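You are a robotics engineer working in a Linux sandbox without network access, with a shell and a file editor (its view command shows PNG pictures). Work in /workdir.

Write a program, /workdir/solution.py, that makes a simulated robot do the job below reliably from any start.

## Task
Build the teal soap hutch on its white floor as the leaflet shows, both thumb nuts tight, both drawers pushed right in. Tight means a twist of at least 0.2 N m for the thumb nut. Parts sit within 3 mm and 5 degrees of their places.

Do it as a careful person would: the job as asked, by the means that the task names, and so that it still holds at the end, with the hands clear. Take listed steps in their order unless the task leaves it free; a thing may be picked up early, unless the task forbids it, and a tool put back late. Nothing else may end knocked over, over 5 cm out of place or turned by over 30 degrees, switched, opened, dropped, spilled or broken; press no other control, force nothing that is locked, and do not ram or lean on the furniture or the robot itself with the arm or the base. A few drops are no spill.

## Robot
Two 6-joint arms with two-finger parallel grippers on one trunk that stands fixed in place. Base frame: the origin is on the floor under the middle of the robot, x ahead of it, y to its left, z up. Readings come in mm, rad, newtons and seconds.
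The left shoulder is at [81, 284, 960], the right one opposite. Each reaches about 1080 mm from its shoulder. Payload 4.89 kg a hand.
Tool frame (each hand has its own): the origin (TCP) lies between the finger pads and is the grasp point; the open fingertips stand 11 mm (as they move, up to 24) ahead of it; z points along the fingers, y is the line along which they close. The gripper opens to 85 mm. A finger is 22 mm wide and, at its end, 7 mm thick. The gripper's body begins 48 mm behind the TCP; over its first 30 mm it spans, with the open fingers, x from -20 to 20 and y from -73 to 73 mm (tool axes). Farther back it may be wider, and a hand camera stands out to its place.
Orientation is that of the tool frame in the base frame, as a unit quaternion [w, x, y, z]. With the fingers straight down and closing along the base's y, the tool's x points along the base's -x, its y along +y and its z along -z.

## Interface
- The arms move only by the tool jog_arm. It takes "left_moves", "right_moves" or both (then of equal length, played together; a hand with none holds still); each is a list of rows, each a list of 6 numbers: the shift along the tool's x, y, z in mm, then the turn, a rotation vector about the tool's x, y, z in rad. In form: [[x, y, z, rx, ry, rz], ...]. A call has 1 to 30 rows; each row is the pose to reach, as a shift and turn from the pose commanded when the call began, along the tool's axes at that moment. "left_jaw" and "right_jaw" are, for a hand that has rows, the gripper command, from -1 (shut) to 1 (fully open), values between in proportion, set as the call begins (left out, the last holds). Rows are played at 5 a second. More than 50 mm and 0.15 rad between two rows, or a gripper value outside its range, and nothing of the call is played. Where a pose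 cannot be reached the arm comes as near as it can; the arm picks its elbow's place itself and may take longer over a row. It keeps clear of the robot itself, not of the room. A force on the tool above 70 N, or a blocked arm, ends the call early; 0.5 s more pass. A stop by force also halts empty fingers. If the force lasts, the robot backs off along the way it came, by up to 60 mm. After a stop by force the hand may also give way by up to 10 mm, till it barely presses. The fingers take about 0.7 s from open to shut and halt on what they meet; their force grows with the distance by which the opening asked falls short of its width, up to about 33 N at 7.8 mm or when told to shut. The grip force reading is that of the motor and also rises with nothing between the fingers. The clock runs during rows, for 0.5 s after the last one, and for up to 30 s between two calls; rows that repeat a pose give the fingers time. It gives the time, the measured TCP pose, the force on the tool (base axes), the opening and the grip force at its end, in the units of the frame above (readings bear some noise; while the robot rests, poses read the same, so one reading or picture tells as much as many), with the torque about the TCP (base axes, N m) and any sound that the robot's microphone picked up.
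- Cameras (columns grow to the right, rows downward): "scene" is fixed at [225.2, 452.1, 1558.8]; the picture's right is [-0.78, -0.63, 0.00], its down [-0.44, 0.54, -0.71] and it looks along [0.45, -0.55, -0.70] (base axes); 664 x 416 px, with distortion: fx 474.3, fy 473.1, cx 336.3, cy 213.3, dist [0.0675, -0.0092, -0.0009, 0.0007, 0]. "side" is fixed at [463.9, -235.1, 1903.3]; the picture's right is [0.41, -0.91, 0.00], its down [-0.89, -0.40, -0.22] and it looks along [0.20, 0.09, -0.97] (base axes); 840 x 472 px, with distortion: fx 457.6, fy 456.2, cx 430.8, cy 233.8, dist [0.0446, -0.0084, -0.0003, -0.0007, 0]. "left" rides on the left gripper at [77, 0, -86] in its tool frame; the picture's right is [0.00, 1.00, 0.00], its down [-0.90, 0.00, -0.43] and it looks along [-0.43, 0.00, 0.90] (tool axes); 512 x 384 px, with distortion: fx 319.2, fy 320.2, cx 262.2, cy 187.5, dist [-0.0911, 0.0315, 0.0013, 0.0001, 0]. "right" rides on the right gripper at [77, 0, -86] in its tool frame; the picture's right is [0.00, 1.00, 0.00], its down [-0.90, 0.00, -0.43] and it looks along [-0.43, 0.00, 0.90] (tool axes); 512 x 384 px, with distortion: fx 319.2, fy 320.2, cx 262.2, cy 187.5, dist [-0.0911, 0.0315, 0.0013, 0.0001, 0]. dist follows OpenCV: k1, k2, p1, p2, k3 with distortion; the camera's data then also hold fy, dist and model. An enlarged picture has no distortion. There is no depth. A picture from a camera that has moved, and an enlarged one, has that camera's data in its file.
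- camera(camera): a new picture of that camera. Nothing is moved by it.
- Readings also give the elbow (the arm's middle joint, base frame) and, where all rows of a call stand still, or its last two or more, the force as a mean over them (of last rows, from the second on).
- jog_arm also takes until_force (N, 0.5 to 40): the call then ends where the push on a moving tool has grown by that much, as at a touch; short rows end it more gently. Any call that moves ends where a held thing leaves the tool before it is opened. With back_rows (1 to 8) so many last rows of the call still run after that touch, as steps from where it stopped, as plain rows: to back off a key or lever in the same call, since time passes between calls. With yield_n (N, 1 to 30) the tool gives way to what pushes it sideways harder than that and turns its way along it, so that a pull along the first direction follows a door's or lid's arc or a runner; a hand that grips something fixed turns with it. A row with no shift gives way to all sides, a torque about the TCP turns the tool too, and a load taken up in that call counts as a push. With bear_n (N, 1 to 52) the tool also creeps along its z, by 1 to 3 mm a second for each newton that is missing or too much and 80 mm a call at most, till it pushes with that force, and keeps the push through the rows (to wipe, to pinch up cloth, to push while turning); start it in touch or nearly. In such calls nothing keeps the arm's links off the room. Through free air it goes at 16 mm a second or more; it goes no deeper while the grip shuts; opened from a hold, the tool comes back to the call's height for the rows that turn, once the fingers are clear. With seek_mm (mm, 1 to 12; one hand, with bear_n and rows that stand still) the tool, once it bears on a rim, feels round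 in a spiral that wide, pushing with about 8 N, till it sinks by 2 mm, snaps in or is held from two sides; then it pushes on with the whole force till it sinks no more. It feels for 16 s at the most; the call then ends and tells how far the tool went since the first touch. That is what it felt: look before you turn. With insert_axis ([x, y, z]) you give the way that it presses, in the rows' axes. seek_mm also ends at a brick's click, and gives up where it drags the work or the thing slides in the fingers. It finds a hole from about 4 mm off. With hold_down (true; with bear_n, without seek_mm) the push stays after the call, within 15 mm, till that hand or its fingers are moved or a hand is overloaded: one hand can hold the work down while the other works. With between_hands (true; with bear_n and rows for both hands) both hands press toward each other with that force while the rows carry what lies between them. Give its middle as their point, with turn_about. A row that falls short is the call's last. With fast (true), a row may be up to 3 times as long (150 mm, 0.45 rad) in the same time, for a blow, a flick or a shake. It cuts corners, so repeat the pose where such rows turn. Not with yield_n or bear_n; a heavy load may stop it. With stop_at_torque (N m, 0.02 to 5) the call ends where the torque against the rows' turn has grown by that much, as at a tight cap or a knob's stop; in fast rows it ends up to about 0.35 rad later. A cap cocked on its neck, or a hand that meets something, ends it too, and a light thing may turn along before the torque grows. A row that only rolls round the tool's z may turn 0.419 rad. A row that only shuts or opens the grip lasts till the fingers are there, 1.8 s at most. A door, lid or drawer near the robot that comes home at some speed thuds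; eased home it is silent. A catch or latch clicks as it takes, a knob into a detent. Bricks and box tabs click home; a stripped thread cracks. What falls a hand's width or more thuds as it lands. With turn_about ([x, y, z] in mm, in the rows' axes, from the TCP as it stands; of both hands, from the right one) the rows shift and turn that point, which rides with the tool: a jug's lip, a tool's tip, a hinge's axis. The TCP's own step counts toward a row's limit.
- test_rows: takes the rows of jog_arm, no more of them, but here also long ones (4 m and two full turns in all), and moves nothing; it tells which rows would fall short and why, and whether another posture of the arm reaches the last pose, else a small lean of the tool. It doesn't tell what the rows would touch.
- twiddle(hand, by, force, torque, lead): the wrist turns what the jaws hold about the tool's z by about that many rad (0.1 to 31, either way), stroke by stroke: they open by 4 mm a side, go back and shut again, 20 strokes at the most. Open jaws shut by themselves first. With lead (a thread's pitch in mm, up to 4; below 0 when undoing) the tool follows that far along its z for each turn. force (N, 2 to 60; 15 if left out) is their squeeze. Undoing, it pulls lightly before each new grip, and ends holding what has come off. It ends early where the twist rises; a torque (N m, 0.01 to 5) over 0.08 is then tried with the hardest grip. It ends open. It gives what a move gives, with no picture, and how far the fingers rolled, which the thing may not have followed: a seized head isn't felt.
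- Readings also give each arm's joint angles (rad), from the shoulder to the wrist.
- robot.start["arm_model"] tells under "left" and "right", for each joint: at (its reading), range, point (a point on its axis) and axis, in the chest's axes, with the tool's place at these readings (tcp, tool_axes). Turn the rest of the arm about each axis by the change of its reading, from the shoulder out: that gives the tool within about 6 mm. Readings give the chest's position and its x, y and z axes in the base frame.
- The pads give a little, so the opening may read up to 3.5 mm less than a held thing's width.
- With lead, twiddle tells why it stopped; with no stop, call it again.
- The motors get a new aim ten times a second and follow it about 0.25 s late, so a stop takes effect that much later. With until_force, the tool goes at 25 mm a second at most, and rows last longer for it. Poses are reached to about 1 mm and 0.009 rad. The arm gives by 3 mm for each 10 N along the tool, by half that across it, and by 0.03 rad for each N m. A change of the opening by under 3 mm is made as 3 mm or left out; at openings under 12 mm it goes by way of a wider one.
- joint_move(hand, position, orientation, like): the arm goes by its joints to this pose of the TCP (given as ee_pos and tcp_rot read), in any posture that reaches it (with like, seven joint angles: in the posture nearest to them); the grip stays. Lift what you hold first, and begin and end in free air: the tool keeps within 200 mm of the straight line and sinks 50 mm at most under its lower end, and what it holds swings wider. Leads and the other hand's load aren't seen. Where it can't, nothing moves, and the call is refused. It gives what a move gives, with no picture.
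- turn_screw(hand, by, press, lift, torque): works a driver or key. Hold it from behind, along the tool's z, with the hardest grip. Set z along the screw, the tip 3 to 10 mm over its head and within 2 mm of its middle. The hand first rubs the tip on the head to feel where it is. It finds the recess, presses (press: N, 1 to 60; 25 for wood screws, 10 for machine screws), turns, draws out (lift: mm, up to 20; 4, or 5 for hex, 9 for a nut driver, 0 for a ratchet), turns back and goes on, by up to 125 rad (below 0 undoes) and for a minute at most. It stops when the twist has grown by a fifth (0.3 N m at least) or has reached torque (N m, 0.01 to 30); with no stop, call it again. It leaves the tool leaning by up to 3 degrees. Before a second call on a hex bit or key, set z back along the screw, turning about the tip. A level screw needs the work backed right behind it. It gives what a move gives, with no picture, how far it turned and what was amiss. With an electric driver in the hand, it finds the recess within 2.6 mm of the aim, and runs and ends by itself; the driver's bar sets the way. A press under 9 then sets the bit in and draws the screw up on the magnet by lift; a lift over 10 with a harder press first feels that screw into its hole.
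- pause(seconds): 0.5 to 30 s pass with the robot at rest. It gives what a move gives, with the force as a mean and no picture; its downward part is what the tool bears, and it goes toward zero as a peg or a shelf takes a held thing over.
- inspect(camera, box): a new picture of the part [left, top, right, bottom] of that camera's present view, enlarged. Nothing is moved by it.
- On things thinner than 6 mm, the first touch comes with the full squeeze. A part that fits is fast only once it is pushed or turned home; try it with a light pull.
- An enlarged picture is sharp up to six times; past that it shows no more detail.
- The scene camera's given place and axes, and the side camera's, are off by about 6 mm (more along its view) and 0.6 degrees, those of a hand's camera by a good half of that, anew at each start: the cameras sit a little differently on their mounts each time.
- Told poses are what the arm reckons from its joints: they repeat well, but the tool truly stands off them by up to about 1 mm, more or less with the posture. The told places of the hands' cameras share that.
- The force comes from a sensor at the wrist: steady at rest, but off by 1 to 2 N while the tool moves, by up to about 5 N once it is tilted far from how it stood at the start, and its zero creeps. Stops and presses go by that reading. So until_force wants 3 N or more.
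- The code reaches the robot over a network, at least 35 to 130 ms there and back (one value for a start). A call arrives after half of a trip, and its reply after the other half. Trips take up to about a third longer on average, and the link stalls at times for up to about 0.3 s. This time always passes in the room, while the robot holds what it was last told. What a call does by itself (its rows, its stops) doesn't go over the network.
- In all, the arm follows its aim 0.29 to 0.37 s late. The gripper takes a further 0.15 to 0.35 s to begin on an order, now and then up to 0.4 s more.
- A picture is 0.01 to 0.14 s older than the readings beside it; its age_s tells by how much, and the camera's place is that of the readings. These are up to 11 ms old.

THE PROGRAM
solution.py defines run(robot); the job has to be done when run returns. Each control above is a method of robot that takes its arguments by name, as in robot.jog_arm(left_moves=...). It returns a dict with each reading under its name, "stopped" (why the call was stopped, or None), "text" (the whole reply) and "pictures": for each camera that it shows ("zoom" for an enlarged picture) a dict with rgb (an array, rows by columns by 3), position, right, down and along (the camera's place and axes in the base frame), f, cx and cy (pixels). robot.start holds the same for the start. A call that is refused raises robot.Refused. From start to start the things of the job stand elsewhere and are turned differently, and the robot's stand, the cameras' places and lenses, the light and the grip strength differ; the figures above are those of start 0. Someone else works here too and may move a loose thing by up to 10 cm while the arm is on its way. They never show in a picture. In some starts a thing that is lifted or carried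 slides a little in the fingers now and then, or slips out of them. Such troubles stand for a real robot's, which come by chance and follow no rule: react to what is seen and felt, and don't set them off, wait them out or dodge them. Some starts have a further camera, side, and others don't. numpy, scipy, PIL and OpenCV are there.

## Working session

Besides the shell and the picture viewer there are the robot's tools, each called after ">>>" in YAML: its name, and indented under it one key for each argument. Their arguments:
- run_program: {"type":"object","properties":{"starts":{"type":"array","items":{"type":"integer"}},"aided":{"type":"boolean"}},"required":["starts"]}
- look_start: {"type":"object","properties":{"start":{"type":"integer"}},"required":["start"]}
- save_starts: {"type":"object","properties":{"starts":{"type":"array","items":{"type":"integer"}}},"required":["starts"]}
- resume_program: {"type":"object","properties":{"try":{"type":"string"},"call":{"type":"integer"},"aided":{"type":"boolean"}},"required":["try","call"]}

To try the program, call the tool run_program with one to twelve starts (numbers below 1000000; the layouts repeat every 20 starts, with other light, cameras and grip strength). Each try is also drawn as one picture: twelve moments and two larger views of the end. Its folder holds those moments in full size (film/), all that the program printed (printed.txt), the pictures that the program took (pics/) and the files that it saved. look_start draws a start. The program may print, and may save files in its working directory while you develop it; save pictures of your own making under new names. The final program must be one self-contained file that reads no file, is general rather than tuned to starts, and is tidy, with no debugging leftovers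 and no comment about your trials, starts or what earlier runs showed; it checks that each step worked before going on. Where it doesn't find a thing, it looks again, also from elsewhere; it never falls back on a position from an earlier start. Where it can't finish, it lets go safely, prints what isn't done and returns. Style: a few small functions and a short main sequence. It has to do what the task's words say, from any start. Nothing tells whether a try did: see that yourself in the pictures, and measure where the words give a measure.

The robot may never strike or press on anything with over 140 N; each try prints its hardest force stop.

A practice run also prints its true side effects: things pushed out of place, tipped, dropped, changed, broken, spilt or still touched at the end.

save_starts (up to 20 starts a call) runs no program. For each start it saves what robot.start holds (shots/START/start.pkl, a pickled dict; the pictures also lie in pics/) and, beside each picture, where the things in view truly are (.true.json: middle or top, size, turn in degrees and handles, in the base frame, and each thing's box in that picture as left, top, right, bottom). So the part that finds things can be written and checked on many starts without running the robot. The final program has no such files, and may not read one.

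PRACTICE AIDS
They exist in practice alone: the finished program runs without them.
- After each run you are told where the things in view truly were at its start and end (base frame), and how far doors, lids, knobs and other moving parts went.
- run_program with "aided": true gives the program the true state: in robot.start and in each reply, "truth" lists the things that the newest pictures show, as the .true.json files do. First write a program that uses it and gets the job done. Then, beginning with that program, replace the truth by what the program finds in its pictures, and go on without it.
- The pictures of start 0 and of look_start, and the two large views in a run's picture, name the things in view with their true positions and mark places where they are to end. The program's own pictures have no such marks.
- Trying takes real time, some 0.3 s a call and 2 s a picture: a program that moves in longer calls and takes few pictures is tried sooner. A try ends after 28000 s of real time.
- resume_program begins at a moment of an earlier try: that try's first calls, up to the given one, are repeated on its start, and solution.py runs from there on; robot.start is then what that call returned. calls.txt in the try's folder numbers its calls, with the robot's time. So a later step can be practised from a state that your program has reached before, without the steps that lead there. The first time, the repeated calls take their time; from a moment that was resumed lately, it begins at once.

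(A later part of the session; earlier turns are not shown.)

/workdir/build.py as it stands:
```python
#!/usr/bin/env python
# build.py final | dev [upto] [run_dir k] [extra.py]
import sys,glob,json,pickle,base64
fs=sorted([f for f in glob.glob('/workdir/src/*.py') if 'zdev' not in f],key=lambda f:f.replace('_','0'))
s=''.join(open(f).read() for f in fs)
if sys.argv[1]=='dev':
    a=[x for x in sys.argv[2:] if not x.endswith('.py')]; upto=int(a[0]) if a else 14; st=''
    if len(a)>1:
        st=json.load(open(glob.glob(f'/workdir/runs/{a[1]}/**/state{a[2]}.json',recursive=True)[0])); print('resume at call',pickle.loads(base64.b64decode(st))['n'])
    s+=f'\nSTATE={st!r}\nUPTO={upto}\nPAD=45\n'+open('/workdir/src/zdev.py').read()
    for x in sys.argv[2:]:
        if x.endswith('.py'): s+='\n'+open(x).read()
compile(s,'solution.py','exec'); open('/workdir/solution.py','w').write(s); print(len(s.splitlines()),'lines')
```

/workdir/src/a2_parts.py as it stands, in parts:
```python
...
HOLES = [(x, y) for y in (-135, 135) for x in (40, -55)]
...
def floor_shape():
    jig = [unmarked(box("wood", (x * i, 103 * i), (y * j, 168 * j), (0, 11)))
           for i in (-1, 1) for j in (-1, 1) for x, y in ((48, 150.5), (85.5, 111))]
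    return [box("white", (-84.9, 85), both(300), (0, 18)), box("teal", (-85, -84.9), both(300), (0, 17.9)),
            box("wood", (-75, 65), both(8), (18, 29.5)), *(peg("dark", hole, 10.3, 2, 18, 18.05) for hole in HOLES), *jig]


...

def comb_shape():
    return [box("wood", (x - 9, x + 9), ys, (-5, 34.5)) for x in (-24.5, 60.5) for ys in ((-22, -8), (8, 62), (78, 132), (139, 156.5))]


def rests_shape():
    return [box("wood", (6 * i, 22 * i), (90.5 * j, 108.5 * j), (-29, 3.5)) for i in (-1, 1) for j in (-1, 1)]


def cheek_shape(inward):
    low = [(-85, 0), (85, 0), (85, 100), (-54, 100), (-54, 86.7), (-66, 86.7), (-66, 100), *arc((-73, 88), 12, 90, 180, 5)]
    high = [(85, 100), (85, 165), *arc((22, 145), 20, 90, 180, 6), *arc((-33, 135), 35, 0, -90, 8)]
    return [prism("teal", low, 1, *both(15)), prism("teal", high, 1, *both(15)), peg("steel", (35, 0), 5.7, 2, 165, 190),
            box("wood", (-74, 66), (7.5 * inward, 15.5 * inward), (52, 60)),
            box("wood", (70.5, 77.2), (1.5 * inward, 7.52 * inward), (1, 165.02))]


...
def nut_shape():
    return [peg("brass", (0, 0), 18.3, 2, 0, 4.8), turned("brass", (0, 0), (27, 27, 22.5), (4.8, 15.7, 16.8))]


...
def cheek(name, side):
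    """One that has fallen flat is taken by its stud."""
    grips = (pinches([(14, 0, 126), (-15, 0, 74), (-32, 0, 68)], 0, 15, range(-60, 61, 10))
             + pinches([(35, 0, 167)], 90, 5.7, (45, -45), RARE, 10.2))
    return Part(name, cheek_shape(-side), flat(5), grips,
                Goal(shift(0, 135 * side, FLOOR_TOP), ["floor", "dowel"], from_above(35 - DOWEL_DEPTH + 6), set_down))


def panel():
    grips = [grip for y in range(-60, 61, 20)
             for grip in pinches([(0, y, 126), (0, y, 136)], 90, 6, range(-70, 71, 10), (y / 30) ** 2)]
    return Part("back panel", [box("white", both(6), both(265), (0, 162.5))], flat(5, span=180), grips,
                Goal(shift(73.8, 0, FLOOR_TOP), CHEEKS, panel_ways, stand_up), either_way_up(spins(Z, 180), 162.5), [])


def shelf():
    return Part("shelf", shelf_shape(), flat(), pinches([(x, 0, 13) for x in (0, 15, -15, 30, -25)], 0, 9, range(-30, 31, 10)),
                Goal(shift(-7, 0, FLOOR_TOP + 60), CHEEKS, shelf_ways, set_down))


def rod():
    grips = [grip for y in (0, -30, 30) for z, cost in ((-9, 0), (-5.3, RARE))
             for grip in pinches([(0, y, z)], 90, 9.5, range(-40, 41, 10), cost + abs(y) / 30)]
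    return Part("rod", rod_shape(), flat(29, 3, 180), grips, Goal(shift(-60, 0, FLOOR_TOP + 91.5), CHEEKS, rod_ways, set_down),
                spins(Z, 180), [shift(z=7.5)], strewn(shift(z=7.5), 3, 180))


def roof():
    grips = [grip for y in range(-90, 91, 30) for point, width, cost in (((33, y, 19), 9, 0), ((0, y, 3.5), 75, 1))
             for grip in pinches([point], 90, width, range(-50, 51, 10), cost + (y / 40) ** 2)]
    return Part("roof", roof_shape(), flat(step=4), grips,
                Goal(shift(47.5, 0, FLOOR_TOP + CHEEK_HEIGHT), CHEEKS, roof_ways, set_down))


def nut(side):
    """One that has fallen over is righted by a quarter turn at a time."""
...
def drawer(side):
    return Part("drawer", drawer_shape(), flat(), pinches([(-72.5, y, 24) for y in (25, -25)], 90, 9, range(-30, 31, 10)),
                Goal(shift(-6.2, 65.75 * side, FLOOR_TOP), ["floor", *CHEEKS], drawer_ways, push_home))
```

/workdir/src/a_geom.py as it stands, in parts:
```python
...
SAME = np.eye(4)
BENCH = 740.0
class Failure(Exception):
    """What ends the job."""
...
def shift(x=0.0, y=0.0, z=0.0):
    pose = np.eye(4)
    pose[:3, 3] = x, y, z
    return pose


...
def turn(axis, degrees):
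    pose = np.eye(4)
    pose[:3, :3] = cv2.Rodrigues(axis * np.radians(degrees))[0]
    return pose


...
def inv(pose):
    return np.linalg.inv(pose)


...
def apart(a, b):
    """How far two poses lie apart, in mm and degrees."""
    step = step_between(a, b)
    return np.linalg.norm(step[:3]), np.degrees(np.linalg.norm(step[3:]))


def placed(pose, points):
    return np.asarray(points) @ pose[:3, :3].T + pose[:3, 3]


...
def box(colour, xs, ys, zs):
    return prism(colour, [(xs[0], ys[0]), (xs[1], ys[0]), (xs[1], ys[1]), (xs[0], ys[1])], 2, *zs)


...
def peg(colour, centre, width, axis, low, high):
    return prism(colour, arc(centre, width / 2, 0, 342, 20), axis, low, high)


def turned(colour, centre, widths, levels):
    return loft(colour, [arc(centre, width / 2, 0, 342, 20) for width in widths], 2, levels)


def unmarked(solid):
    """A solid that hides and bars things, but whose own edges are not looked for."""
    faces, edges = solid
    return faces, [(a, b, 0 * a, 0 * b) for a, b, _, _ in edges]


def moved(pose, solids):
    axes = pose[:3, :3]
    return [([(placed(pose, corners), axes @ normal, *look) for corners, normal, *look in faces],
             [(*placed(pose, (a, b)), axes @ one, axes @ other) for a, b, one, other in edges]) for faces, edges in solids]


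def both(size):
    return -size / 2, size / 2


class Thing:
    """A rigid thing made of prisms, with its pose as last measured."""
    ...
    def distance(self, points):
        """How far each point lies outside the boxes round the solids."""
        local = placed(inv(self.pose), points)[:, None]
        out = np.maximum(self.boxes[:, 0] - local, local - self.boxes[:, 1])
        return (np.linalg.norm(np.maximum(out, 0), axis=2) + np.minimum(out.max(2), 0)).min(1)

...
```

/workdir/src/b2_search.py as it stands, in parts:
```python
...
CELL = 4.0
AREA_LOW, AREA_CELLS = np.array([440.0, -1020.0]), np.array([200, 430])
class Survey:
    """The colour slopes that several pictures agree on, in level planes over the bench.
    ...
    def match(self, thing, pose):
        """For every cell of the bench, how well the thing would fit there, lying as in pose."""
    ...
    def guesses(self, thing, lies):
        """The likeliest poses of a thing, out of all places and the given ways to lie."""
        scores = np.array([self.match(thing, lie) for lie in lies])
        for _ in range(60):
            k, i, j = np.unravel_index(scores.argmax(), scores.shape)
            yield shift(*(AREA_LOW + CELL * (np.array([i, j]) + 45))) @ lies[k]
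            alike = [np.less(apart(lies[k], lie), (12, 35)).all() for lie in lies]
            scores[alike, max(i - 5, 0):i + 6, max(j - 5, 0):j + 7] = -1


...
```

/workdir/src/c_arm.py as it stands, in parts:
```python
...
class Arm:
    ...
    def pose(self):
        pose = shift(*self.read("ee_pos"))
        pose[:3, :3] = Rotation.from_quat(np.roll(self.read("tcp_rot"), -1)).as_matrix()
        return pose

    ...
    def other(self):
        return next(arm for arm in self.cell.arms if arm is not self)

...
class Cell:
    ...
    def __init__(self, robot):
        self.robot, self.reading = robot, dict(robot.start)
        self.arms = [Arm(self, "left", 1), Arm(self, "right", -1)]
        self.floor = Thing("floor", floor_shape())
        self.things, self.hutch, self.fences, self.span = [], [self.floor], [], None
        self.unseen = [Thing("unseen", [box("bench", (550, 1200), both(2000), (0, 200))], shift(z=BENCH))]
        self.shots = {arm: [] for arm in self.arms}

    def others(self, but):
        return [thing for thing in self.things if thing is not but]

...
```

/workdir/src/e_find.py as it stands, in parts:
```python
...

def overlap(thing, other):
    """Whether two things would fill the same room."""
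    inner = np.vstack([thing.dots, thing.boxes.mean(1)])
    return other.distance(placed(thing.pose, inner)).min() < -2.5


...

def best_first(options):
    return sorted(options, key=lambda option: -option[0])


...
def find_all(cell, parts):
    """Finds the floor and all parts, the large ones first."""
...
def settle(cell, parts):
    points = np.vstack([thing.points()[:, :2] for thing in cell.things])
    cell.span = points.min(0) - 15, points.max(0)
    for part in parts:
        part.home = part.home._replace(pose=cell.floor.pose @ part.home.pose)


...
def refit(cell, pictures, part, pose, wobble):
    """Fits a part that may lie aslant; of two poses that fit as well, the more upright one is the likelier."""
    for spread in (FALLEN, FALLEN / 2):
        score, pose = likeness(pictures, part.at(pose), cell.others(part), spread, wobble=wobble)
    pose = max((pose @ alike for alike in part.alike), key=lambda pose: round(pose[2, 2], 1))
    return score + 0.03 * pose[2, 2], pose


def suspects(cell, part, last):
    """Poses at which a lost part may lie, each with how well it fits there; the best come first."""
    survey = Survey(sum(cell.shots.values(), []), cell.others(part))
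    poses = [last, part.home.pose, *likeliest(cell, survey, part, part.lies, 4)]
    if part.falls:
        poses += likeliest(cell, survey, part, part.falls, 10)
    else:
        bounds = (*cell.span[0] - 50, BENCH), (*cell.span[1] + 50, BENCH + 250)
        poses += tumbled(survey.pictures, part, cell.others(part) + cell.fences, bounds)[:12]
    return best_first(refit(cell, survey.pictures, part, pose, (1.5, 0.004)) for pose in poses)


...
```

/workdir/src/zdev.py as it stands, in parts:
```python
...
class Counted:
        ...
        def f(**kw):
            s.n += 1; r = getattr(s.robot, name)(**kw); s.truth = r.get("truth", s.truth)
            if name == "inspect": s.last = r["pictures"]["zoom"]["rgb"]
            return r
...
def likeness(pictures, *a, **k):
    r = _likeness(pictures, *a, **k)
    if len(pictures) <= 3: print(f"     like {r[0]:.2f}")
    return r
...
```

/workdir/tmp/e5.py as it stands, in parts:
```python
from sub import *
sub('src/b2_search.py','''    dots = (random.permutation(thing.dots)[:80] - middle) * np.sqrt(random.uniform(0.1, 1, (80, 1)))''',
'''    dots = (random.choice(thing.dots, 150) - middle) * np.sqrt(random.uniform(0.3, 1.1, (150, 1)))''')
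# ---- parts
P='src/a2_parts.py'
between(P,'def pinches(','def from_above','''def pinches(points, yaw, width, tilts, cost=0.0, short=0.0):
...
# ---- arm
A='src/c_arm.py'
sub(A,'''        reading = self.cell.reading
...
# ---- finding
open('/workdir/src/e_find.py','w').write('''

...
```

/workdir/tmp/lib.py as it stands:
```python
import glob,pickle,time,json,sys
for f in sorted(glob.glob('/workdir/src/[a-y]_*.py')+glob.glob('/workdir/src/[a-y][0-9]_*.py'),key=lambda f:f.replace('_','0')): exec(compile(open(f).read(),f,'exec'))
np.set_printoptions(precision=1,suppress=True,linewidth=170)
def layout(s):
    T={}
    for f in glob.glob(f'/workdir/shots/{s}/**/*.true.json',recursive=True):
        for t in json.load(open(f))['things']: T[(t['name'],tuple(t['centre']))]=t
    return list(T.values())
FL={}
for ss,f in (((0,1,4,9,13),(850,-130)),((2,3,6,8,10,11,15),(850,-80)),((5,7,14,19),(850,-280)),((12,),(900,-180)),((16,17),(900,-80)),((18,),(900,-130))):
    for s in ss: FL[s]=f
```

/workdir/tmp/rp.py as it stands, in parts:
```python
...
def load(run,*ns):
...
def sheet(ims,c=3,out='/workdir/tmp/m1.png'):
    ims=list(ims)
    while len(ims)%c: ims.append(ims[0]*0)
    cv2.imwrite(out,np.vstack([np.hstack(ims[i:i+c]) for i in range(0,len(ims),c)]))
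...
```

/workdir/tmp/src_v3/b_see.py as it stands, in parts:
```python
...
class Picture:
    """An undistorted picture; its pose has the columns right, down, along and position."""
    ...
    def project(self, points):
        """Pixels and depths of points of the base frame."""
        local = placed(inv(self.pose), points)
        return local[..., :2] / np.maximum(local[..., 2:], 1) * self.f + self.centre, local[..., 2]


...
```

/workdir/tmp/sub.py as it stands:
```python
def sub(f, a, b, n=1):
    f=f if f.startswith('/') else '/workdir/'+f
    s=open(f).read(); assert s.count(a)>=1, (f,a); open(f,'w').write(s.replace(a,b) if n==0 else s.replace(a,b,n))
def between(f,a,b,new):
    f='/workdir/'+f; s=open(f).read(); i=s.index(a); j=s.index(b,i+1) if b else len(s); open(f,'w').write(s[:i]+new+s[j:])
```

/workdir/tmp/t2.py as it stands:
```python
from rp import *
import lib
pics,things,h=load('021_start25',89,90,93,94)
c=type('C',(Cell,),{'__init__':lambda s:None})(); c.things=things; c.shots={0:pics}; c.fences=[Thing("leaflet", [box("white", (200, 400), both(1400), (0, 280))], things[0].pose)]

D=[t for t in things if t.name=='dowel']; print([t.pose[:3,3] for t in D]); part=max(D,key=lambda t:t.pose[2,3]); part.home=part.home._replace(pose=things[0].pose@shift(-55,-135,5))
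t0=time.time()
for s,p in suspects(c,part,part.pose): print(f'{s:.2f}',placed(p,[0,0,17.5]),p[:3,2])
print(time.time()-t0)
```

View /workdir/tmp/m1.png

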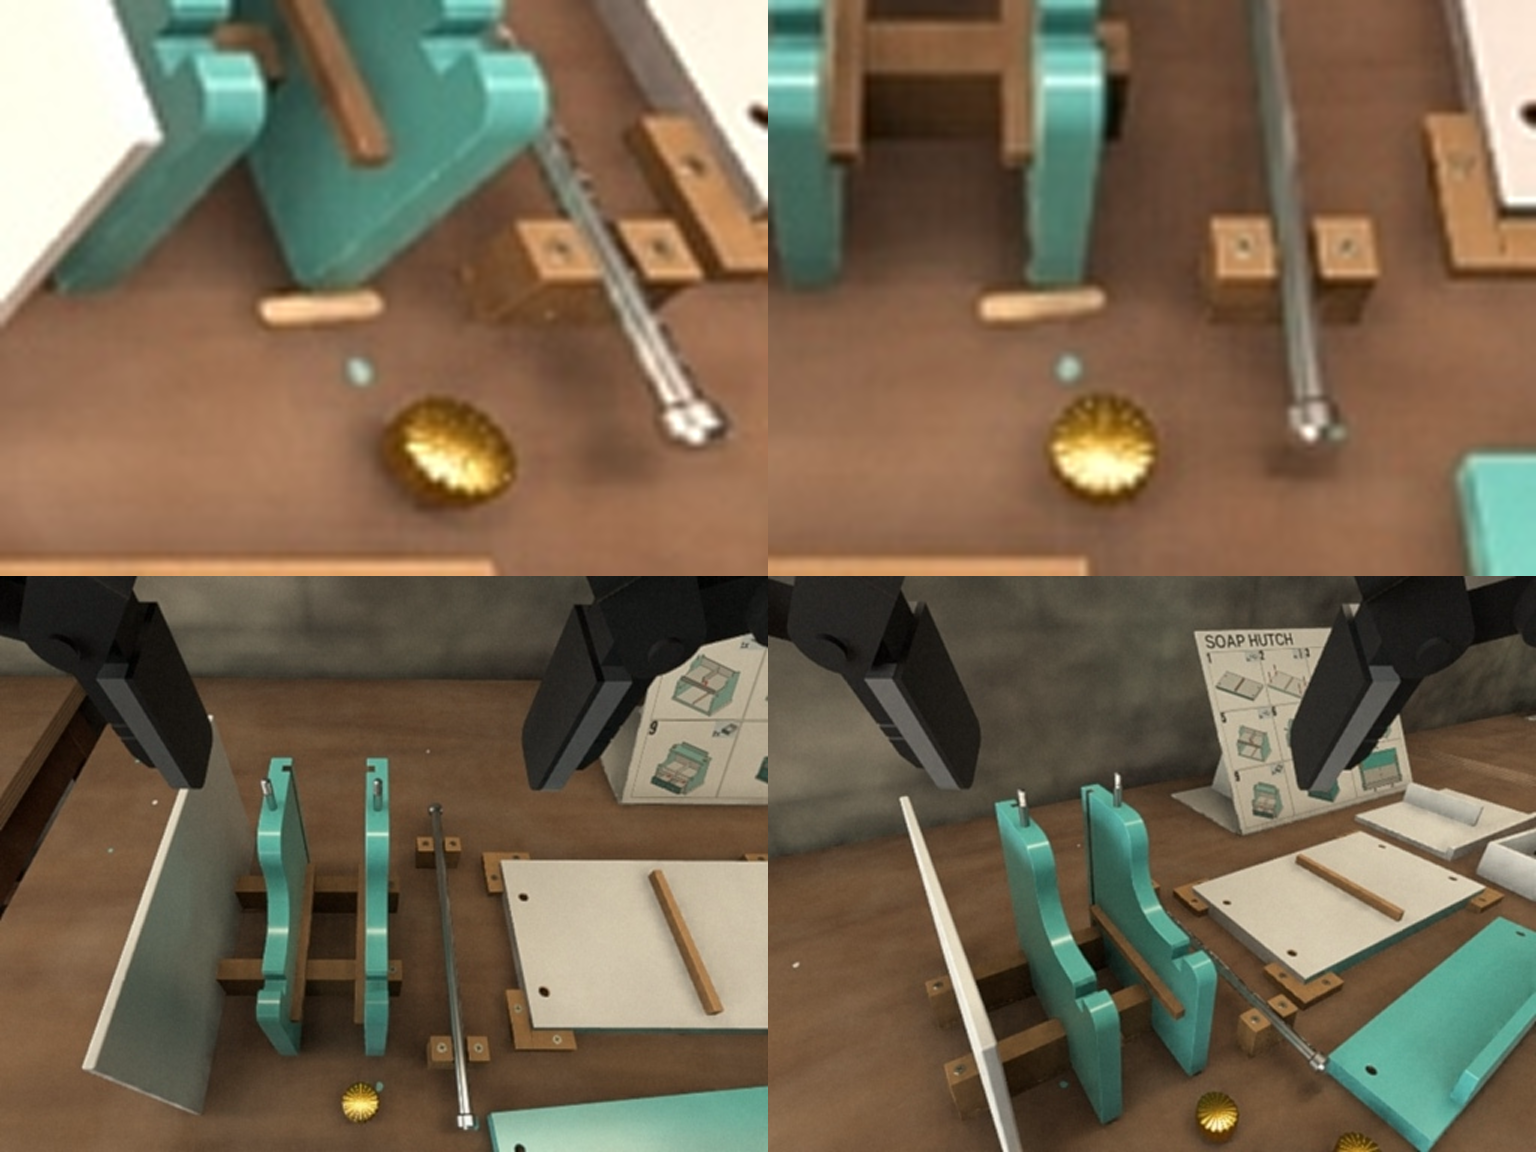

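```bash
cd /workdir/tmp; python - <<'E'
from sub import *
P='src/a2_parts.py'
between(P,'def comb_shape','def cheek_shape','''def comb_shape():
    bars = [(x - 9, x + 9) for x in (-24.5, 60.5)]
    return [*(box("wood", xs, ys, (-5, 34.5)) for xs in bars for ys in ((-22, -8), (8, 62), (78, 132), (139, 156.5))),
            *(unmarked(box("wood", xs, (-21.9, 156.4), (-5, -0.1))) for xs in bars)]


def rests_shape():
    return [*(box("wood", (6 * i, 22 * i), (90.5 * j, 108.5 * j), (-29, 3.5)) for i in (-1, 1) for j in (-1, 1)),
            *(unmarked(box("wood", both(43), (90.6 * j, 108.4 * j), (-29, -5))) for j in (-1, 1))]


''')
E_='src/e_find.py'
between(E_,'def overlap(','def best_first','''def sunk_in(cell, thing, pose):
    """How deep the thing, in this pose, would lie in the bench or in another."""
    inner = placed(pose, np.vstack([thing.dots, thing.boxes.mean(1)]))
    return -min(inner[:, 2].min() - BENCH, *(other.distance(inner).min() for other in cell.others(thing) + cell.fences), 0)


def likeliest(cell, survey, thing, lies, count):
    """The poses, out of these ways to lie, at which the survey shows the thing best and nothing else is."""
    return list(itertools.islice((pose for pose in survey.guesses(thing, lies) if sunk_in(cell, thing, pose) < 5), count))


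''')
sub(E_,'''    """Fits a part that may lie aslant; of two poses that fit as well, the more upright one is the likelier."""''','''    """Fits a part that may lie aslant. An upright pose is a little likelier, one inside other things much less so."""''')
sub(E_,'return score + 0.03 * pose[2, 2], pose','return score + 0.03 * pose[2, 2] - 0.1 * max(sunk_in(cell, part, pose) - 2, 0), pose')
E
OMP_NUM_THREADS=1 python t2.py
```

```text
[array([ 889.4, -414.1,  745.1]), array([650.3,  57.8, 775.1]), array([650.4,  93.2, 745. ]), array([650.4, 129.2, 745. ])]
0.61 [746.3 -79.3 766.1] [-0.1 -0.   1. ]
0.59 [751.  -61.7 745.8] [-0.1  1.   0. ]
0.56 [958.5 -62.3 753.8] [-0.1  1.   0. ]
0.54 [648.2  57.6 786. ] [-0.  0.  1.]
0.45 [622.9 395.9 763.1] [0. 0. 1.]
0.44 [642.7 395.4 759.5] [-0.  0.  1.]
0.42 [624.9 369.6 943.2] [ 1. -0.  0.]
0.38 [649.7 369.5 943.1] [ 1. -0.  0.]
0.34 [676.4 395.9 759.2] [-0.  0.  1.]
0.27 [712.5 335.7 942.5] [-0.1  1.   0. ]
0.25 [696.3 209.1 942.1] [-0.1  1.  -0. ]
0.21 [785.3 351.7 741.6] [-0.1  1.  -0. ]
0.17 [663.  351.5 741.5] [-0.1  1.  -0. ]
0.15 [745.1 351.5 741.5] [-0.1  1.  -0. ]
0.05 [927.7 352.2 739.6] [-0.1  1.  -0. ]
-0.21 [ 789.3 -413.7  755. ] [-0.  0.  1.]
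27.273778438568115
```

```bash
cd /workdir/tmp; cat > t3.py <<'E'
from rp import *
pics,things,h=load('021_start25',89,90,93,94)
print([(t.name,t.pose[:3,3].round()) for t in things])
F=things[0].pose
if not any(t.name=='rests' for t in things): things.append(Thing('rests',rests_shape(),F@shift(-5,215,29)@turn(Z,90)))
if not any(t.name=='comb' for t in things): things.append(Thing('comb',comb_shape(),F@shift(-20,279.5,5)))
c=type('C',(Cell,),{'__init__':lambda s:None})(); c.things=things; c.shots={0:pics}; c.fences=[Thing("leaflet", [box("white", (200, 400), both(1400), (0, 280))], F)]
D=[t for t in things if t.name=='dowel']; part=max(D,key=lambda t:t.pose[2,3]); part.home=part.home._replace(pose=F@shift(-55,-135,5))
sv=Survey(pics,c.others(part)); S=np.array([sv.match(part,l) for l in part.falls])
xs=AREA_LOW[0]+CELL*(np.arange(S.shape[1])+45); ys=AREA_LOW[1]+CELL*(np.arange(S.shape[2])+45); print(xs[[0,-1]],ys[[0,-1]])
m=(abs(xs-738)<20)[:,None]&(abs(ys-3)<25); k,i,j=np.unravel_index((S*m).argmax(),S.shape); print('true',k,xs[i],ys[j],S[k,i,j],'max',S.max(), 'rank',(S.max(0)>S[k,i,j]).sum())
P=shift(xs[i],ys[j])@part.falls[k]; print(sunk_in(c,part,P),refit(c,pics,part,P,(1.5,.004)))
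for p in itertools.islice(sv.guesses(part,part.falls),25): print(placed(p,[0,0,17.5]),p[:3,2],round(sunk_in(c,part,p),1))
cv2.imwrite('m1.png',cv2.resize((S.max(0)/S.max()*255).clip(0,255).astype(np.uint8)[::-1,::-1],None,fx=4,fy=4,interpolation=cv2.INTER_NEAREST))
E
OMP_NUM_THREADS=1 python t3.py
```

```text
[('floor', array([ 849., -279.,  740.])), ('roof', array([ 656., -258.,  740.])), ('shelf', array([ 904., -603.,  740.])), ('drawer', array([ 708., -546.,  740.])), ('drawer', array([ 716., -746.,  740.])), ('back panel', array([835., 135., 745.])), ('left cheek', array([830.,  70., 745.])), ('right cheek', array([830.,  -0., 745.])), ('rod', array([843., -64., 769.])), ('thumb nut', array([632., -54., 740.])), ('thumb nut', array([696., -10., 740.])), ('dowel strip', array([650.,  75., 740.])), ('dowel', array([ 889., -414.,  745.])), ('dowel', array([650.,  58., 775.])), ('dowel', array([650.,  93., 745.])), ('dowel', array([650., 129., 745.]))]
[ 620. 1056.] [-840.  516.]
true 8 736.0 4.0 0.18220334 max 0.20646137 rank 125
-0.0 (np.float64(0.8447061674513976), array([[ -0. ,  -1. ,  -0.1, 740.9],
       [  0. ,  -0.1,   1. , -13.7],
       [ -1. ,   0. ,   0. , 744.7],
       [  0. ,   0. ,   0. ,   1. ]]))
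[744. 352. 744.] [-0.1  1.   0. ] -0.0
[660. 352. 744.] [-0.1  1.   0. ] -0.0
[712. 336. 942.] [-0.1  1.   0. ] 0
[624. 368. 942.] [1. 0. 0.] 0
[784. 352. 744.] [-0.1  1.   0. ] -0.0
[648. 368. 942.] [1. 0. 0.] 0
[932. 352. 744.] [-0.1  1.   0. ] -0.0
[620. 352. 744.] [-0.1  1.   0. ] -0.0
[684. 352. 744.] [-0.1  1.   0. ] -0.0
[672. 384. 831.] [1. 0. 0.] 0
[620. 400. 744.] [1. 0. 0.] -0.0
[968. 352. 744.] [-0.1  1.   0. ] -0.0
[688. 372. 942.] [1. 0. 0.] 0
[676. 412. 942.] [0.1 1.  0. ] 0
[720. 352. 744.] [-0.1  1.   0. ] -0.0
[836. 352. 744.] [-0.1  1.   0. ] -0.0
[892. 412. 744.] [0.1 1.  0. ] -0.0
[672. 336. 942.] [-0.1  1.   0. ] 0
[648. 384. 831.] [1. 0. 0.] 0
[620. 396. 761.] [1. 0. 0.] 0
[756. 336. 942.] [-0.1  1.   0. ] 0
[824. 400. 744.] [0.1 1.  0. ] -0.0
[736.   4. 744.] [-0.1  1.   0. ] -0.0
[1004.  352.  744.] [-0.1  1.   0. ] -0.0
[636. 344. 831.] [-0.1  1.   0. ] 0
```

```bash
cd /workdir/tmp; python - <<'E'
from sub import *
E_='src/e_find.py'
between(E_,'def sunk_in(','def best_first','''def clearance(cell, thing, pose):
    """How far the thing, in this pose, would be from the bench and all other things; below 0 it is inside one."""
    points = placed(pose, np.vstack([thing.dots, thing.boxes.mean(1)]))
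    return min(points[:, 2].min() - BENCH, *(other.distance(points).min() for other in cell.others(thing) + cell.fences), np.inf)


def likeliest(cell, survey, thing, lies, count):
    """The poses, out of these ways to lie, at which the survey shows the thing best and it would rest on something."""
    low, high = cell.span[0] - (0, 50), cell.span[1] + 50
    poses = (pose for pose in survey.guesses(thing, lies) if (low < pose[:2, 3]).all() and (pose[:2, 3] < high).all())
    return list(itertools.islice((pose for pose in poses if -5 < clearance(cell, thing, pose) < 7), count))


''')
sub(E_,'''An upright pose is a little likelier, one inside other things much less so.''','''An upright pose is a little likelier, one in the air or inside things much less so.''')
sub(E_,'0.1 * max(sunk_in(cell, part, pose) - 2, 0)','0.05 * max(abs(clearance(cell, part, pose) - 2) - 4, 0)')
sub(E_,'part.falls, 10)','part.falls, 14)')
sub('src/b2_search.py','for _ in range(60):','for _ in range(400):')
sub('src/b2_search.py','''            alike = [np.less(apart(lies[k], lie), (12, 35)).all() for lie in lies]
''','''            alike = (np.abs(lies - lies[k]) < [0.55, 0.55, 0.55, 12]).all((1, 2))
''')
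sub('src/b2_search.py','''        scores = np.array([self.match(thing, lie) for lie in lies])
''','''        lies, scores = np.array(lies), np.array([self.match(thing, lie) for lie in lies])
''')
sub('src/c_arm.py','''self.things, self.hutch, self.fences, self.span = [], [self.floor], [], None''','''self.things, self.hutch, self.fences, self.span = [], [self.floor], [], (AREA_LOW, AREA_LOW + CELL * AREA_CELLS)''')
E
cat > t2.py <<'E'
from rp import *
def cellof(run,*ns):
    pics,things,h=load(run,*ns); F=things[0].pose
    if not any(t.name=='rests' for t in things): things.append(Thing('rests',rests_shape(),F@shift(-5,215,29)@turn(Z,90)))
    if not any(t.name=='comb' for t in things): things.append(Thing('comb',comb_shape(),F@shift(-20,279.5,5)))
    c=type('C',(Cell,),{'__init__':lambda s:None})(); c.things=things; c.shots={0:pics}; c.fences=[Thing("leaflet", [box("white", (200, 400), both(1400), (0, 280))], F)]
    settle(c,[t for t in things if isinstance(t,Part)]); return c
def show(c,part,last):
    t0=time.time()
    print(part.name,part.pose[:3,3],*[f'\n   {s:.2f} {placed(p,part.corners.mean(0))} {p[:3,2]}' for s,p in suspects(c,part,last)[:5]],round(time.time()-t0))
c=cellof('021_start25',89,90,93,94); part=max([t for t in c.things if t.name=='dowel'],key=lambda t:t.pose[2,3]); show(c,part,part.pose)
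for n in ('thumb nut','rod','drawer','back panel'):
    part=[t for t in c.things if t.name==n][0]; show(c,part,shift(0,100,100)@part.pose)
c=cellof('022_start38',156,157,160,161); part=[t for t in c.things if t.name=='left cheek'][0]; show(c,part,part.pose)
E
OMP_NUM_THREADS=1 python t2.py & cat > sv.py <<'E'
from rp import *
import lib
runs=sorted(os.path.basename(os.path.dirname(f)) for f in glob.glob('/workdir/runs/02[3-9]*/snap0026.pkl')+glob.glob('/workdir/runs/022*29/snap0026.pkl'))
_c=lib.best_first
for run in runs[int(sys.argv[1])::int(sys.argv[2])]:
    s=int(run.split('start')[1])%20; F=shift(*FL[s],740); t0=time.time()
    class A:
        mount=SAME; rest=None
        def travel(s,*a): pass
    c=type('C',(Cell,),{'__init__':lambda s:None})(); c.arms=[A(),A()]; c.arms[0].other,c.arms[1].other=c.arms[::-1]; c.floor=Thing('floor',floor_shape()); c.things=[]; c.fences=[]; c.span=(AREA_LOW, AREA_LOW + CELL * AREA_CELLS)
    ns=sorted(int(f[-8:-4]) for f in glob.glob(f'/workdir/runs/{run}/snap*'))[:12]; pics=load(run,*ns)[0]
    def ov(c,n):
        if n: raise Failure('second look')
        c.shots={c.arms[0]:pics[0:4:2],c.arms[1]:pics[1:4:2]}
    lib.overview=ov; lib.look_round=lambda a,t:pics[4:8] if a is c.arms[0] else pics[8:]
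    o=[run]
    def cands(options):
        r=_c(options); o.append("/".join(f"{s*100:.0f}" for s,p in r[:3])); return r
    lib.best_first=cands
    parts=[*map(dowel, HOLES), cheek("right cheek", -1), cheek("left cheek", 1), panel(), shelf(), rod(), roof(),nut(-1), nut(1), drawer(1), drawer(-1)]
    try:
        find_all(c,parts); e=lambda p,q:np.round((inv(c.floor.pose)@p.pose)[:2,3]-q,1)
        o+=[str(e(parts[0],(-200,301))),str(e(parts[3],(-200,409))),str(e(parts[8],(-5,215))),str(e(parts[4],(-20,279.5))),str(e(parts[5],(-20,349.5))),str(e(parts[6],(-15,415)))]
    except Failure as e: o.append(str(e))
    print(*o,f'{time.time()-t0:.0f}s',flush=True)
E
OMP_NUM_THREADS=1 timeout 550 python sv.py 0 1; wait
```

```text
023_start43 93/54/48 76/52/32 80/52/50 86/85/63 85/45/39 78/37/34 78/68/23 68/27/23 74/46/41 83/83/47 [ 2.1 -0.4] [ 2.  -0.4] [0.7 0.2] [0.2 0.2] [0.  0.6] [0.8 0.3] 71s
023_start44 92/60/49 81/49/32 80/57/46 89/83/65 83/65/41 74/37/21 61/58/23 58/23/22 68/36/29 85/85/51 [-0.8 -0.7] [-0.9 -0.7] [-1.1 -0.2] [-0.3 -0.2] [-0.1 -0.2] [-0.4 -0.6] 71s
023_start45 91/58/37 77/40/38 83/49/38 91/90/89 90/89/68 79/79/31 67/62/23 62/23/20 72/41/31 87/86/53 [-0.4  1.5] [-0.5  1.5] [-0.8  1. ] [0.1 0. ] [0.4 0.1] [0.1 0.3] 73s
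023_start47 93/59/35 87/39/36 90/61/45 88/88/87 88/64/30 80/32/26 70/69/21 69/20/20 69/40/32 82/82/51 [-1.1  1. ] [-1.3  1. ] [-1.4  0.4] [0.1 0.2] [0.1 0.2] [-0.2  0.2] 72s
023_start48 93/62/21 84/38/37 84/84/46 93/90/69 90/65/36 82/41/30 76/74/23 74/23/23 77/30/29 90/89/51 [ 1.7 -1.7] [ 1.7 -1.7] [ 0.3 -1.1] [ 0.5 -0.4] [ 0.5 -0.9] [ 0.5 -1.1] 73s
023_start52 81/57/36 89/46/40 75/75/48 89/85/62 85/62/36 77/37/20 74/63/25 63/25/24 63/40/26 79/78/54 [ 1.  -1.7] [ 1.2 -1.7] [-0.3 -0.9] [ 0.  -0.1] [ 0.3 -0.1] [ 0.3 -2.1] 74s
023_start56 92/49/30 91/40/38 85/49/48 82/81/70 81/70/69 78/33/27 71/64/27 64/27/23 56/31/28 84/56/56 [ 1.  -0.5] [ 1.  -0.5] [ 0.1 -0.2] [ 0.5 -0.4] [ 0.7 -0.4] [ 0.3 -0.8] 73sTraceback (most recent call last):
  File "/workdir/tmp/t2.py", line 11, in <module>
    c=cellof('021_start25',89,90,93,94); part=max([t for t in c.things if t.name=='dowel'],key=lambda t:t.pose[2,3]); show(c,part,part.pose)
  File "/workdir/tmp/t2.py", line 7, in cellof
    settle(c,[t for t in things if isinstance(t,Part)]); return c
    ~~~~~~^^^^^^^^^^^^^^^^^^^^^^^^^^^^^^^^^^^^^^^^^^^^^
  File "/workdir/src/e_find.py", line 120, in settle
    part.home = part.home._replace(pose=cell.floor.pose @ part.home.pose)
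                                        ^^^^^^^^^^
AttributeError: 'C' object has no attribute 'floor'
```

```bash
cd /workdir/tmp; sed -i 's/c.things=things; c.shots/c.things=things; c.floor=things[0]; c.shots/' t2.py; OMP_NUM_THREADS=1 python t2.py & (cd ..; python build.py dev; cd tmp; OMP_NUM_THREADS=1 PYTHONHASHSEED=1 timeout 550 python mock.py 7 > m.txt 2>&1; tail -3 m.txt | sed 's/^ *//' | cut -c1-600); wait
```

```text
1685 lines

0#26:0.1 1#49:0.4 2#74:0.3 3#99:0.3 4#123:0.9 5#147:0.5 6#171:0.3 7#202:0.8 8#229:0.3 9#253:1.1 10#278:0.0 11#316:0.0 12#354:0.0 13#382:0.0 end #410 |  real 191s
TRUE [0.0, 0.0, 0.0, 0.0, 0.0, 0.0, 0.0, 0.0, 0.0, 0.0, 0.0, 0.0, 0.0, 0.0]
dowel [650.3  57.8 775.1] 
   0.84 [739.2   3.7 745.2] [-0.1  1.   0. ] 
   0.52 [749.3   7.3 744.9] [-0.8  0.6  0. ] 
   0.52 [750.8  15.4 747.9] [1. 0. 0.] 
   0.45 [744.1   8.3 763.7] [ 1.  0. -0.] 
   0.41 [ 851.  -279.9  757.9] [ 0. -0.  1.] 35
thumb nut [632.  -54.5 740. ] 
   0.49 [630.5 -57.3 753.4] [ 0. -0.  1.] 
   0.49 [630.5 -57.3 753.4] [ 0. -0.  1.] 
   0.47 [631.2 -54.9 751.9] [-1. -0. -0.] 
   0.47 [629.8 -54.6 756.8] [-0.5 -0.9 -0. ] 
   0.47 [630.4 -57.2 757.2] [0.9 0.5 0. ] 35
rod [843.2 -64.4 769.2] 
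   0.78 [1019.2 -447.5  748.4] [0. 0. 1.] 
   0.76 [1019.6 -446.3  748.2] [0. 0. 1.] 
   0.72 [1014.1 -556.9  750.3] [ 0. -0.  1.] 
   0.69 [1015.  -558.1  749.4] [ 0. -0.  1.] 
   0.63 [1016.1 -525.4  749.2] [0. 0. 1.] 43
drawer [ 707.9 -546.5  740. ] 
   0.83 [ 699.  -548.1  765.3] [0. 0. 1.] 
   0.82 [ 698.9 -546.4  765.3] [0. 0. 1.] 
   0.82 [ 699.2 -547.   765.4] [-0.  0.  1.] 
   0.77 [ 715.5 -546.2  763.9] [-0. -0. -1.] 
   0.76 [ 699.6 -546.6  762. ] [-0. -0. -1.] 26
back panel [834.6 134.8 745.1] 
   0.84 [832.  134.5 826.7] [0. 0. 1.] 
   0.83 [833.7 134.8 826. ] [-0. -0.  1.] 
   0.74 [840.8 135.3 823.5] [-0. -0.  1.] 
   0.54 [830.9 131.8 851.9] [-0.  -0.1  1. ] 
   0.33 [828.9 131.3 873.6] [-0.1 -0.1  1. ] 39
left cheek [879.6 218.2 789.9] 
   0.82 [798.8 136.2 864.3] [-0.5  0.   0.9] 
   0.80 [798.5 136.3 863.4] [-0.5  0.   0.9] 
   0.37 [794.5 143.5 857.3] [-1.  -0.  -0.2] 
   0.32 [811.4 142.  841.3] [ 0.4 -0.  -0.9] 
   0.28 [827.9 147.9 815. ] [ 0.9  0.1 -0.4] 40
```

```bash
cd /workdir/tmp; sed -i 's/low, high = cell.span\[0\] - (0, 50), cell.span\[1\] + 50/low, high = cell.span[0] - (0, 50), cell.span[1] + (0, 50)/' ../src/e_find.py; ls ../runs/024_start52/snap* | sed 's/.*snap//' | tr '\n' ' '; cat > v3.py <<'E'
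from rp import *
ims=[]
for run,n in (('024_start52',307),('024_start52',314),('024_start52',315),('024_start52',320),('024_start52',426),('024_start52',430)):
    pics,th,h=load(run,n); p=pics[0]
    nt=min([t for t in th if t.name=='thumb nut'],key=lambda t:np.linalg.norm(p.project(placed(t.pose,[0,0,8]))[0]-p.size/2))
    im=np.ascontiguousarray(p.rgb[::-1,::-1,::-1]); ims.append(cv2.resize(im,(640,480),interpolation=cv2.INTER_CUBIC))
sheet(ims,3)
E
python v3.py
```

```text
0307.pkl 0314.pkl 0315.pkl 0317.pkl 0318.pkl 0320.pkl 0324.pkl 0325.pkl 0425.pkl 0426.pkl 0430.pkl 0437.pkl 0438.pkl 0440.pkl 0441.pkl 0443.pkl 0447.pkl 0448.pkl 0577.pkl 0578.pkl 0582.pkl 0589.pkl 0590.pkl 0592.pkl 0593.pkl 0596.pkl 0609.pkl 0610.pkl 0613.pkl 0620.pkl 0621.pkl 0623.pkl 0624.pkl 0626.pkl 0639.pkl 0640.pkl 0644.pkl 0645.pkl 0648.pkl 0649.pkl 
```

View /workdir/tmp/m1.png

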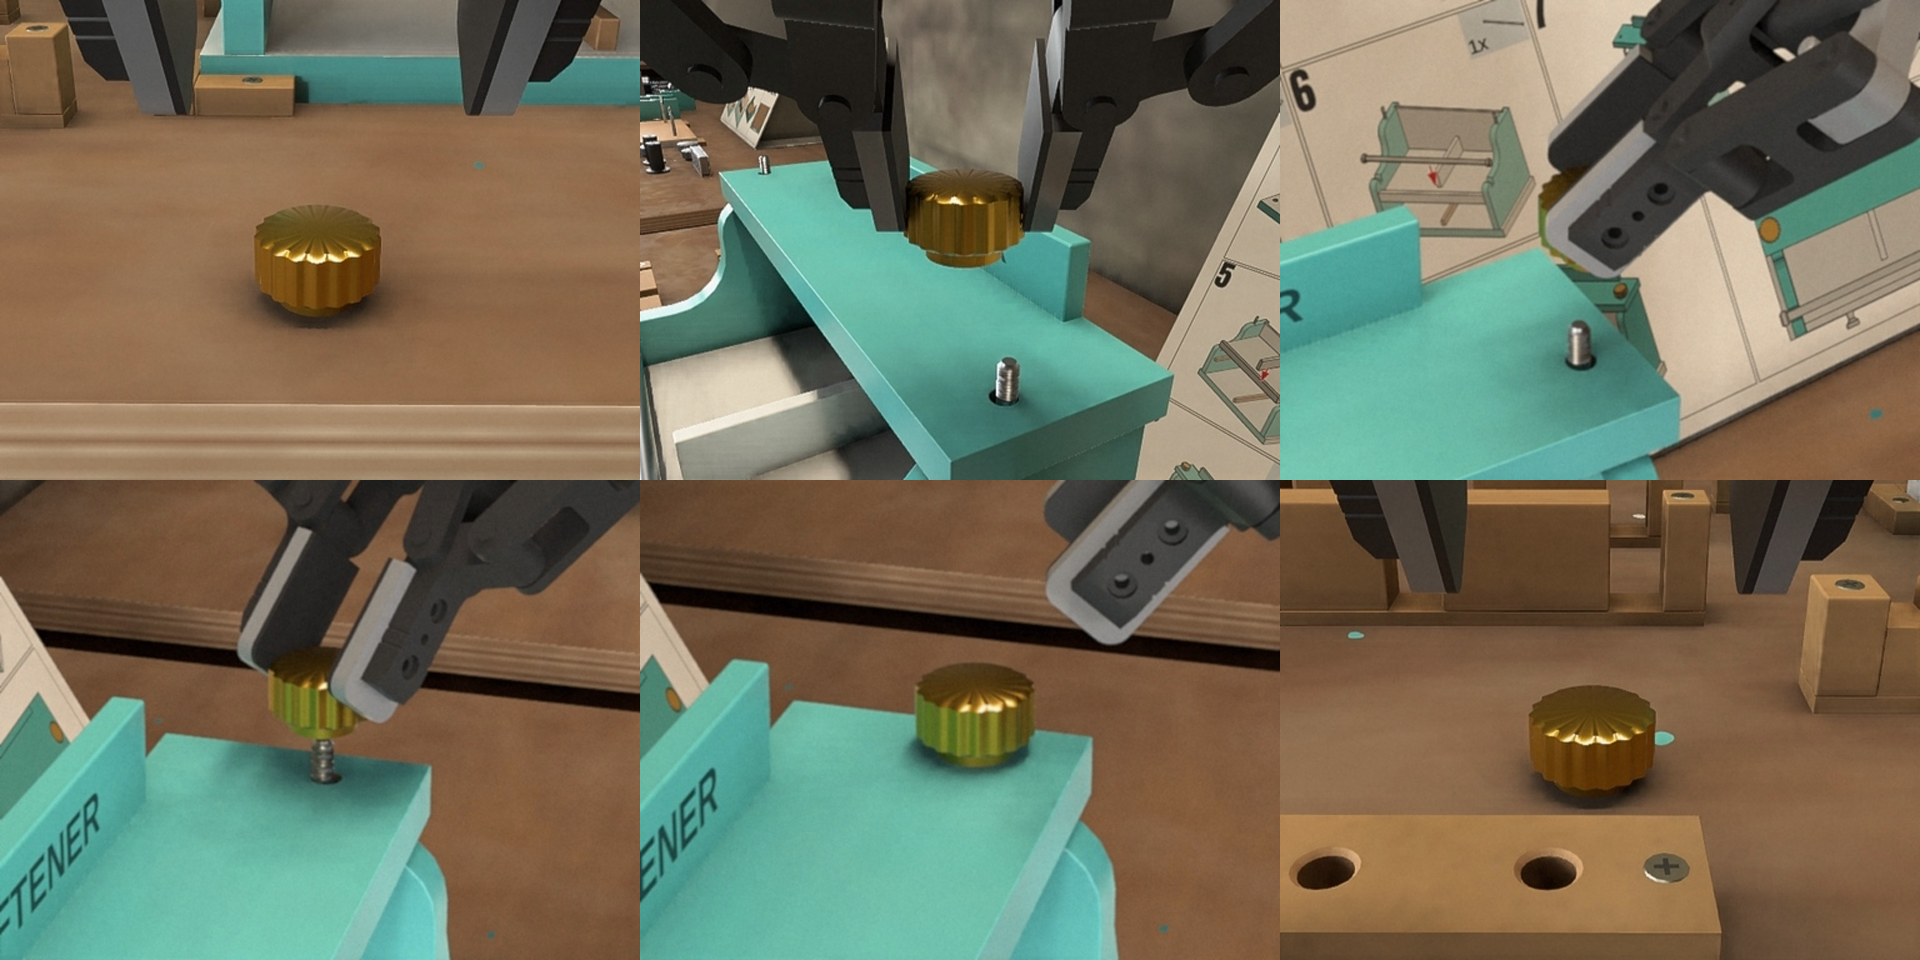

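```bash
cd /workdir/tmp; cat > n3.py <<'E'
from rp import *
import re
def small(p,k):
    q=copy.copy(p); rgb=cv2.resize(p.rgb,None,fx=k,fy=k,interpolation=cv2.INTER_AREA); P=p.pose
    q=Picture(dict(f=p.f*k,cx=(p.centre[0]+.5)*k-.5,cy=(p.centre[1]+.5)*k-.5,position=P[:3,3],right=P[:3,0],down=P[:3,1],along=P[:3,2],rgb=rgb),SAME); q.hands=p.hands; return q
cases=[]
for f in sorted(glob.glob('../runs/02[34]_*/printed.txt')):
    for l in open(f):
        m=re.match(r'  fit#(\d+) thumb nut [\d.]+ moved(\[[^]]*\]) cams (.*)',l)
        if m and m[3].count('[')==1: cases.append((f.split('/')[2],int(m[1])))
shapes={'old':nut_shape(),
 'dome':[peg("brass", (0, 0), 18.3, 2, 0, 4.8), turned("brass", (0, 0), (26.5, 26.5, 23, 8), (4.8, 14.8, 15.9, 17))],
 'dome2':[peg("brass", (0, 0), 18.3, 2, 0, 4.8), turned("brass", (0, 0), (26.6, 26.6, 23.5, 4), (4.8, 15.4, 16.6, 18))]}
R={}
for run,n in cases:
    pics,th,h=load(run,n); p=pics[0]
    nt=min([t for t in th if t.name=='thumb nut'],key=lambda t:np.linalg.norm(p.project(placed(t.pose,[0,0,8]))[0]-p.size/2))
    if nt.pose[2,3]>760: continue
    tr=[q['centre'] for q in pickle.load(open(f'../runs/{run}/snap{n:04d}.pkl','rb'))['truth'] if q['name']=='thumb nut']; tr=min(tr,key=lambda c:np.linalg.norm(c-nt.pose[:3,3]))
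    o=f'{run[-2:]} {n}'
    for name,sh in shapes.items():
      for k in (1,.6,.4):
        s,P=likeness([small(p,k)],Thing('n',sh,nt.pose),[t for t in th if t is not nt],np.array([2,2,.3,.005,.005,.02]),wobble=(.1,.0003))
        e=P[:2,3]-tr[:2]; o+=f' | {s:.2f} {e[0]:4.1f} {e[1]:4.1f}'; R.setdefault((name,k),[]).append((s,*e))
    print(o)
for k,v in R.items():
    v=np.array(v); v=v[v[:,0]>.2]; print(k,np.round(100*v.mean(0)),np.round(100*v.std(0)))
E
python n3.py
```

```text
44 288 | 0.47  1.3 -0.2 | 0.57  1.4  0.7 | 0.69  1.5  1.2 | 0.50  2.4  2.4 | 0.53  0.7  2.5 | 0.55  0.7  2.3 | 0.52  0.9  0.5 | 0.49  0.9  1.0 | 0.56  1.0  1.3
47 294 | 0.39 -0.4  5.2 | 0.73  0.4  1.1 | 0.76  0.0  1.7 | 0.43 -0.3  4.9 | 0.38 -0.3  4.1 | 0.52 -0.2  3.0 | 0.47 -0.3  5.0 | 0.34 -0.3  4.5 | 0.53 -0.1  2.5
52 306 | 0.51 -4.0  1.0 | 0.84 -3.6  1.1 | 0.85 -3.3  1.1 | 0.51 -3.7  1.5 | 0.51 -2.9  1.8 | 0.78 -3.0  1.2 | 0.63 -3.5  1.6 | 0.66 -3.4  1.5 | 0.83 -3.4  1.1
52 375 | 0.65 -3.9  0.2 | 0.85 -3.3  0.4 | 0.85 -2.7  0.2 | 0.54 -1.1 -0.5 | 0.58 -2.5  1.2 | 0.72 -1.9 -0.2 | 0.55 -3.0 -0.2 | 0.67 -3.1  0.8 | 0.84 -2.9  0.2
56 277 | 0.51 -1.4 -1.3 | 0.36 -1.4 -1.2 | 0.52 -1.3  0.0 | 0.41 -1.2 -1.4 | 0.45 -1.2 -1.2 | 0.48 -1.5 -5.0 | 0.41 -1.2 -1.4 | 0.38 -1.2 -1.1 | 0.44 -1.6 -5.0
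58 280 | 0.03 -13.9 65.5 | 0.04 -14.1 64.7 | 0.07 -14.1 64.3 | 0.02 -12.8 65.0 | 0.03 -13.5 64.5 | 0.04 -14.1 64.1 | 0.03 -13.8 66.2 | 0.04 -14.2 64.8 | 0.07 -14.2 64.4
58 291 | 0.65 -0.2 -1.2 | 0.64  0.1 -1.1 | 0.80  0.9 -1.1 | 0.47  0.1 -0.7 | 0.47 -0.0 -0.9 | 0.53  1.2 -0.7 | 0.46  0.2 -0.6 | 0.54  0.3 -0.8 | 0.79  1.1 -0.7
52 307 | 0.46 -3.8  1.1 | 0.80 -3.5  0.9 | 0.86 -3.1  0.9 | 0.56 -0.9 -0.0 | 0.44 -3.0  1.6 | 0.79 -2.7  1.2 | 0.54 -3.1  0.2 | 0.60 -3.3  1.4 | 0.85 -3.2  1.0
52 430 | 0.62 -4.1  0.3 | 0.84 -3.4  0.3 | 0.86 -2.8  0.3 | 0.51 -1.2 -0.4 | 0.39 -3.7  0.7 | 0.60 -1.5 -0.4 | 0.58 -3.5 -0.0 | 0.73 -3.7  0.5 | 0.82 -3.0  0.2
('old', 1) [  53. -204.   64.] [  9. 201. 190.]
('old', 0.6) [  70. -166.   28.] [ 16. 193.  87.]
('old', 0.4) [  78. -136.   53.] [ 11. 178.  81.]
('dome', 1) [ 49. -74.  74.] [  5. 157. 195.]
('dome', 0.6) [  47. -160.  124.] [  6. 153. 164.]
('dome', 0.4) [  62. -114.   17.] [ 12. 144. 229.]
('dome2', 1) [  52. -169.   63.] [  7. 170. 184.]
('dome2', 0.6) [  55. -172.   95.] [ 13. 175. 159.]
('dome2', 0.4) [  71. -152.    7.] [ 16. 178. 210.]
```

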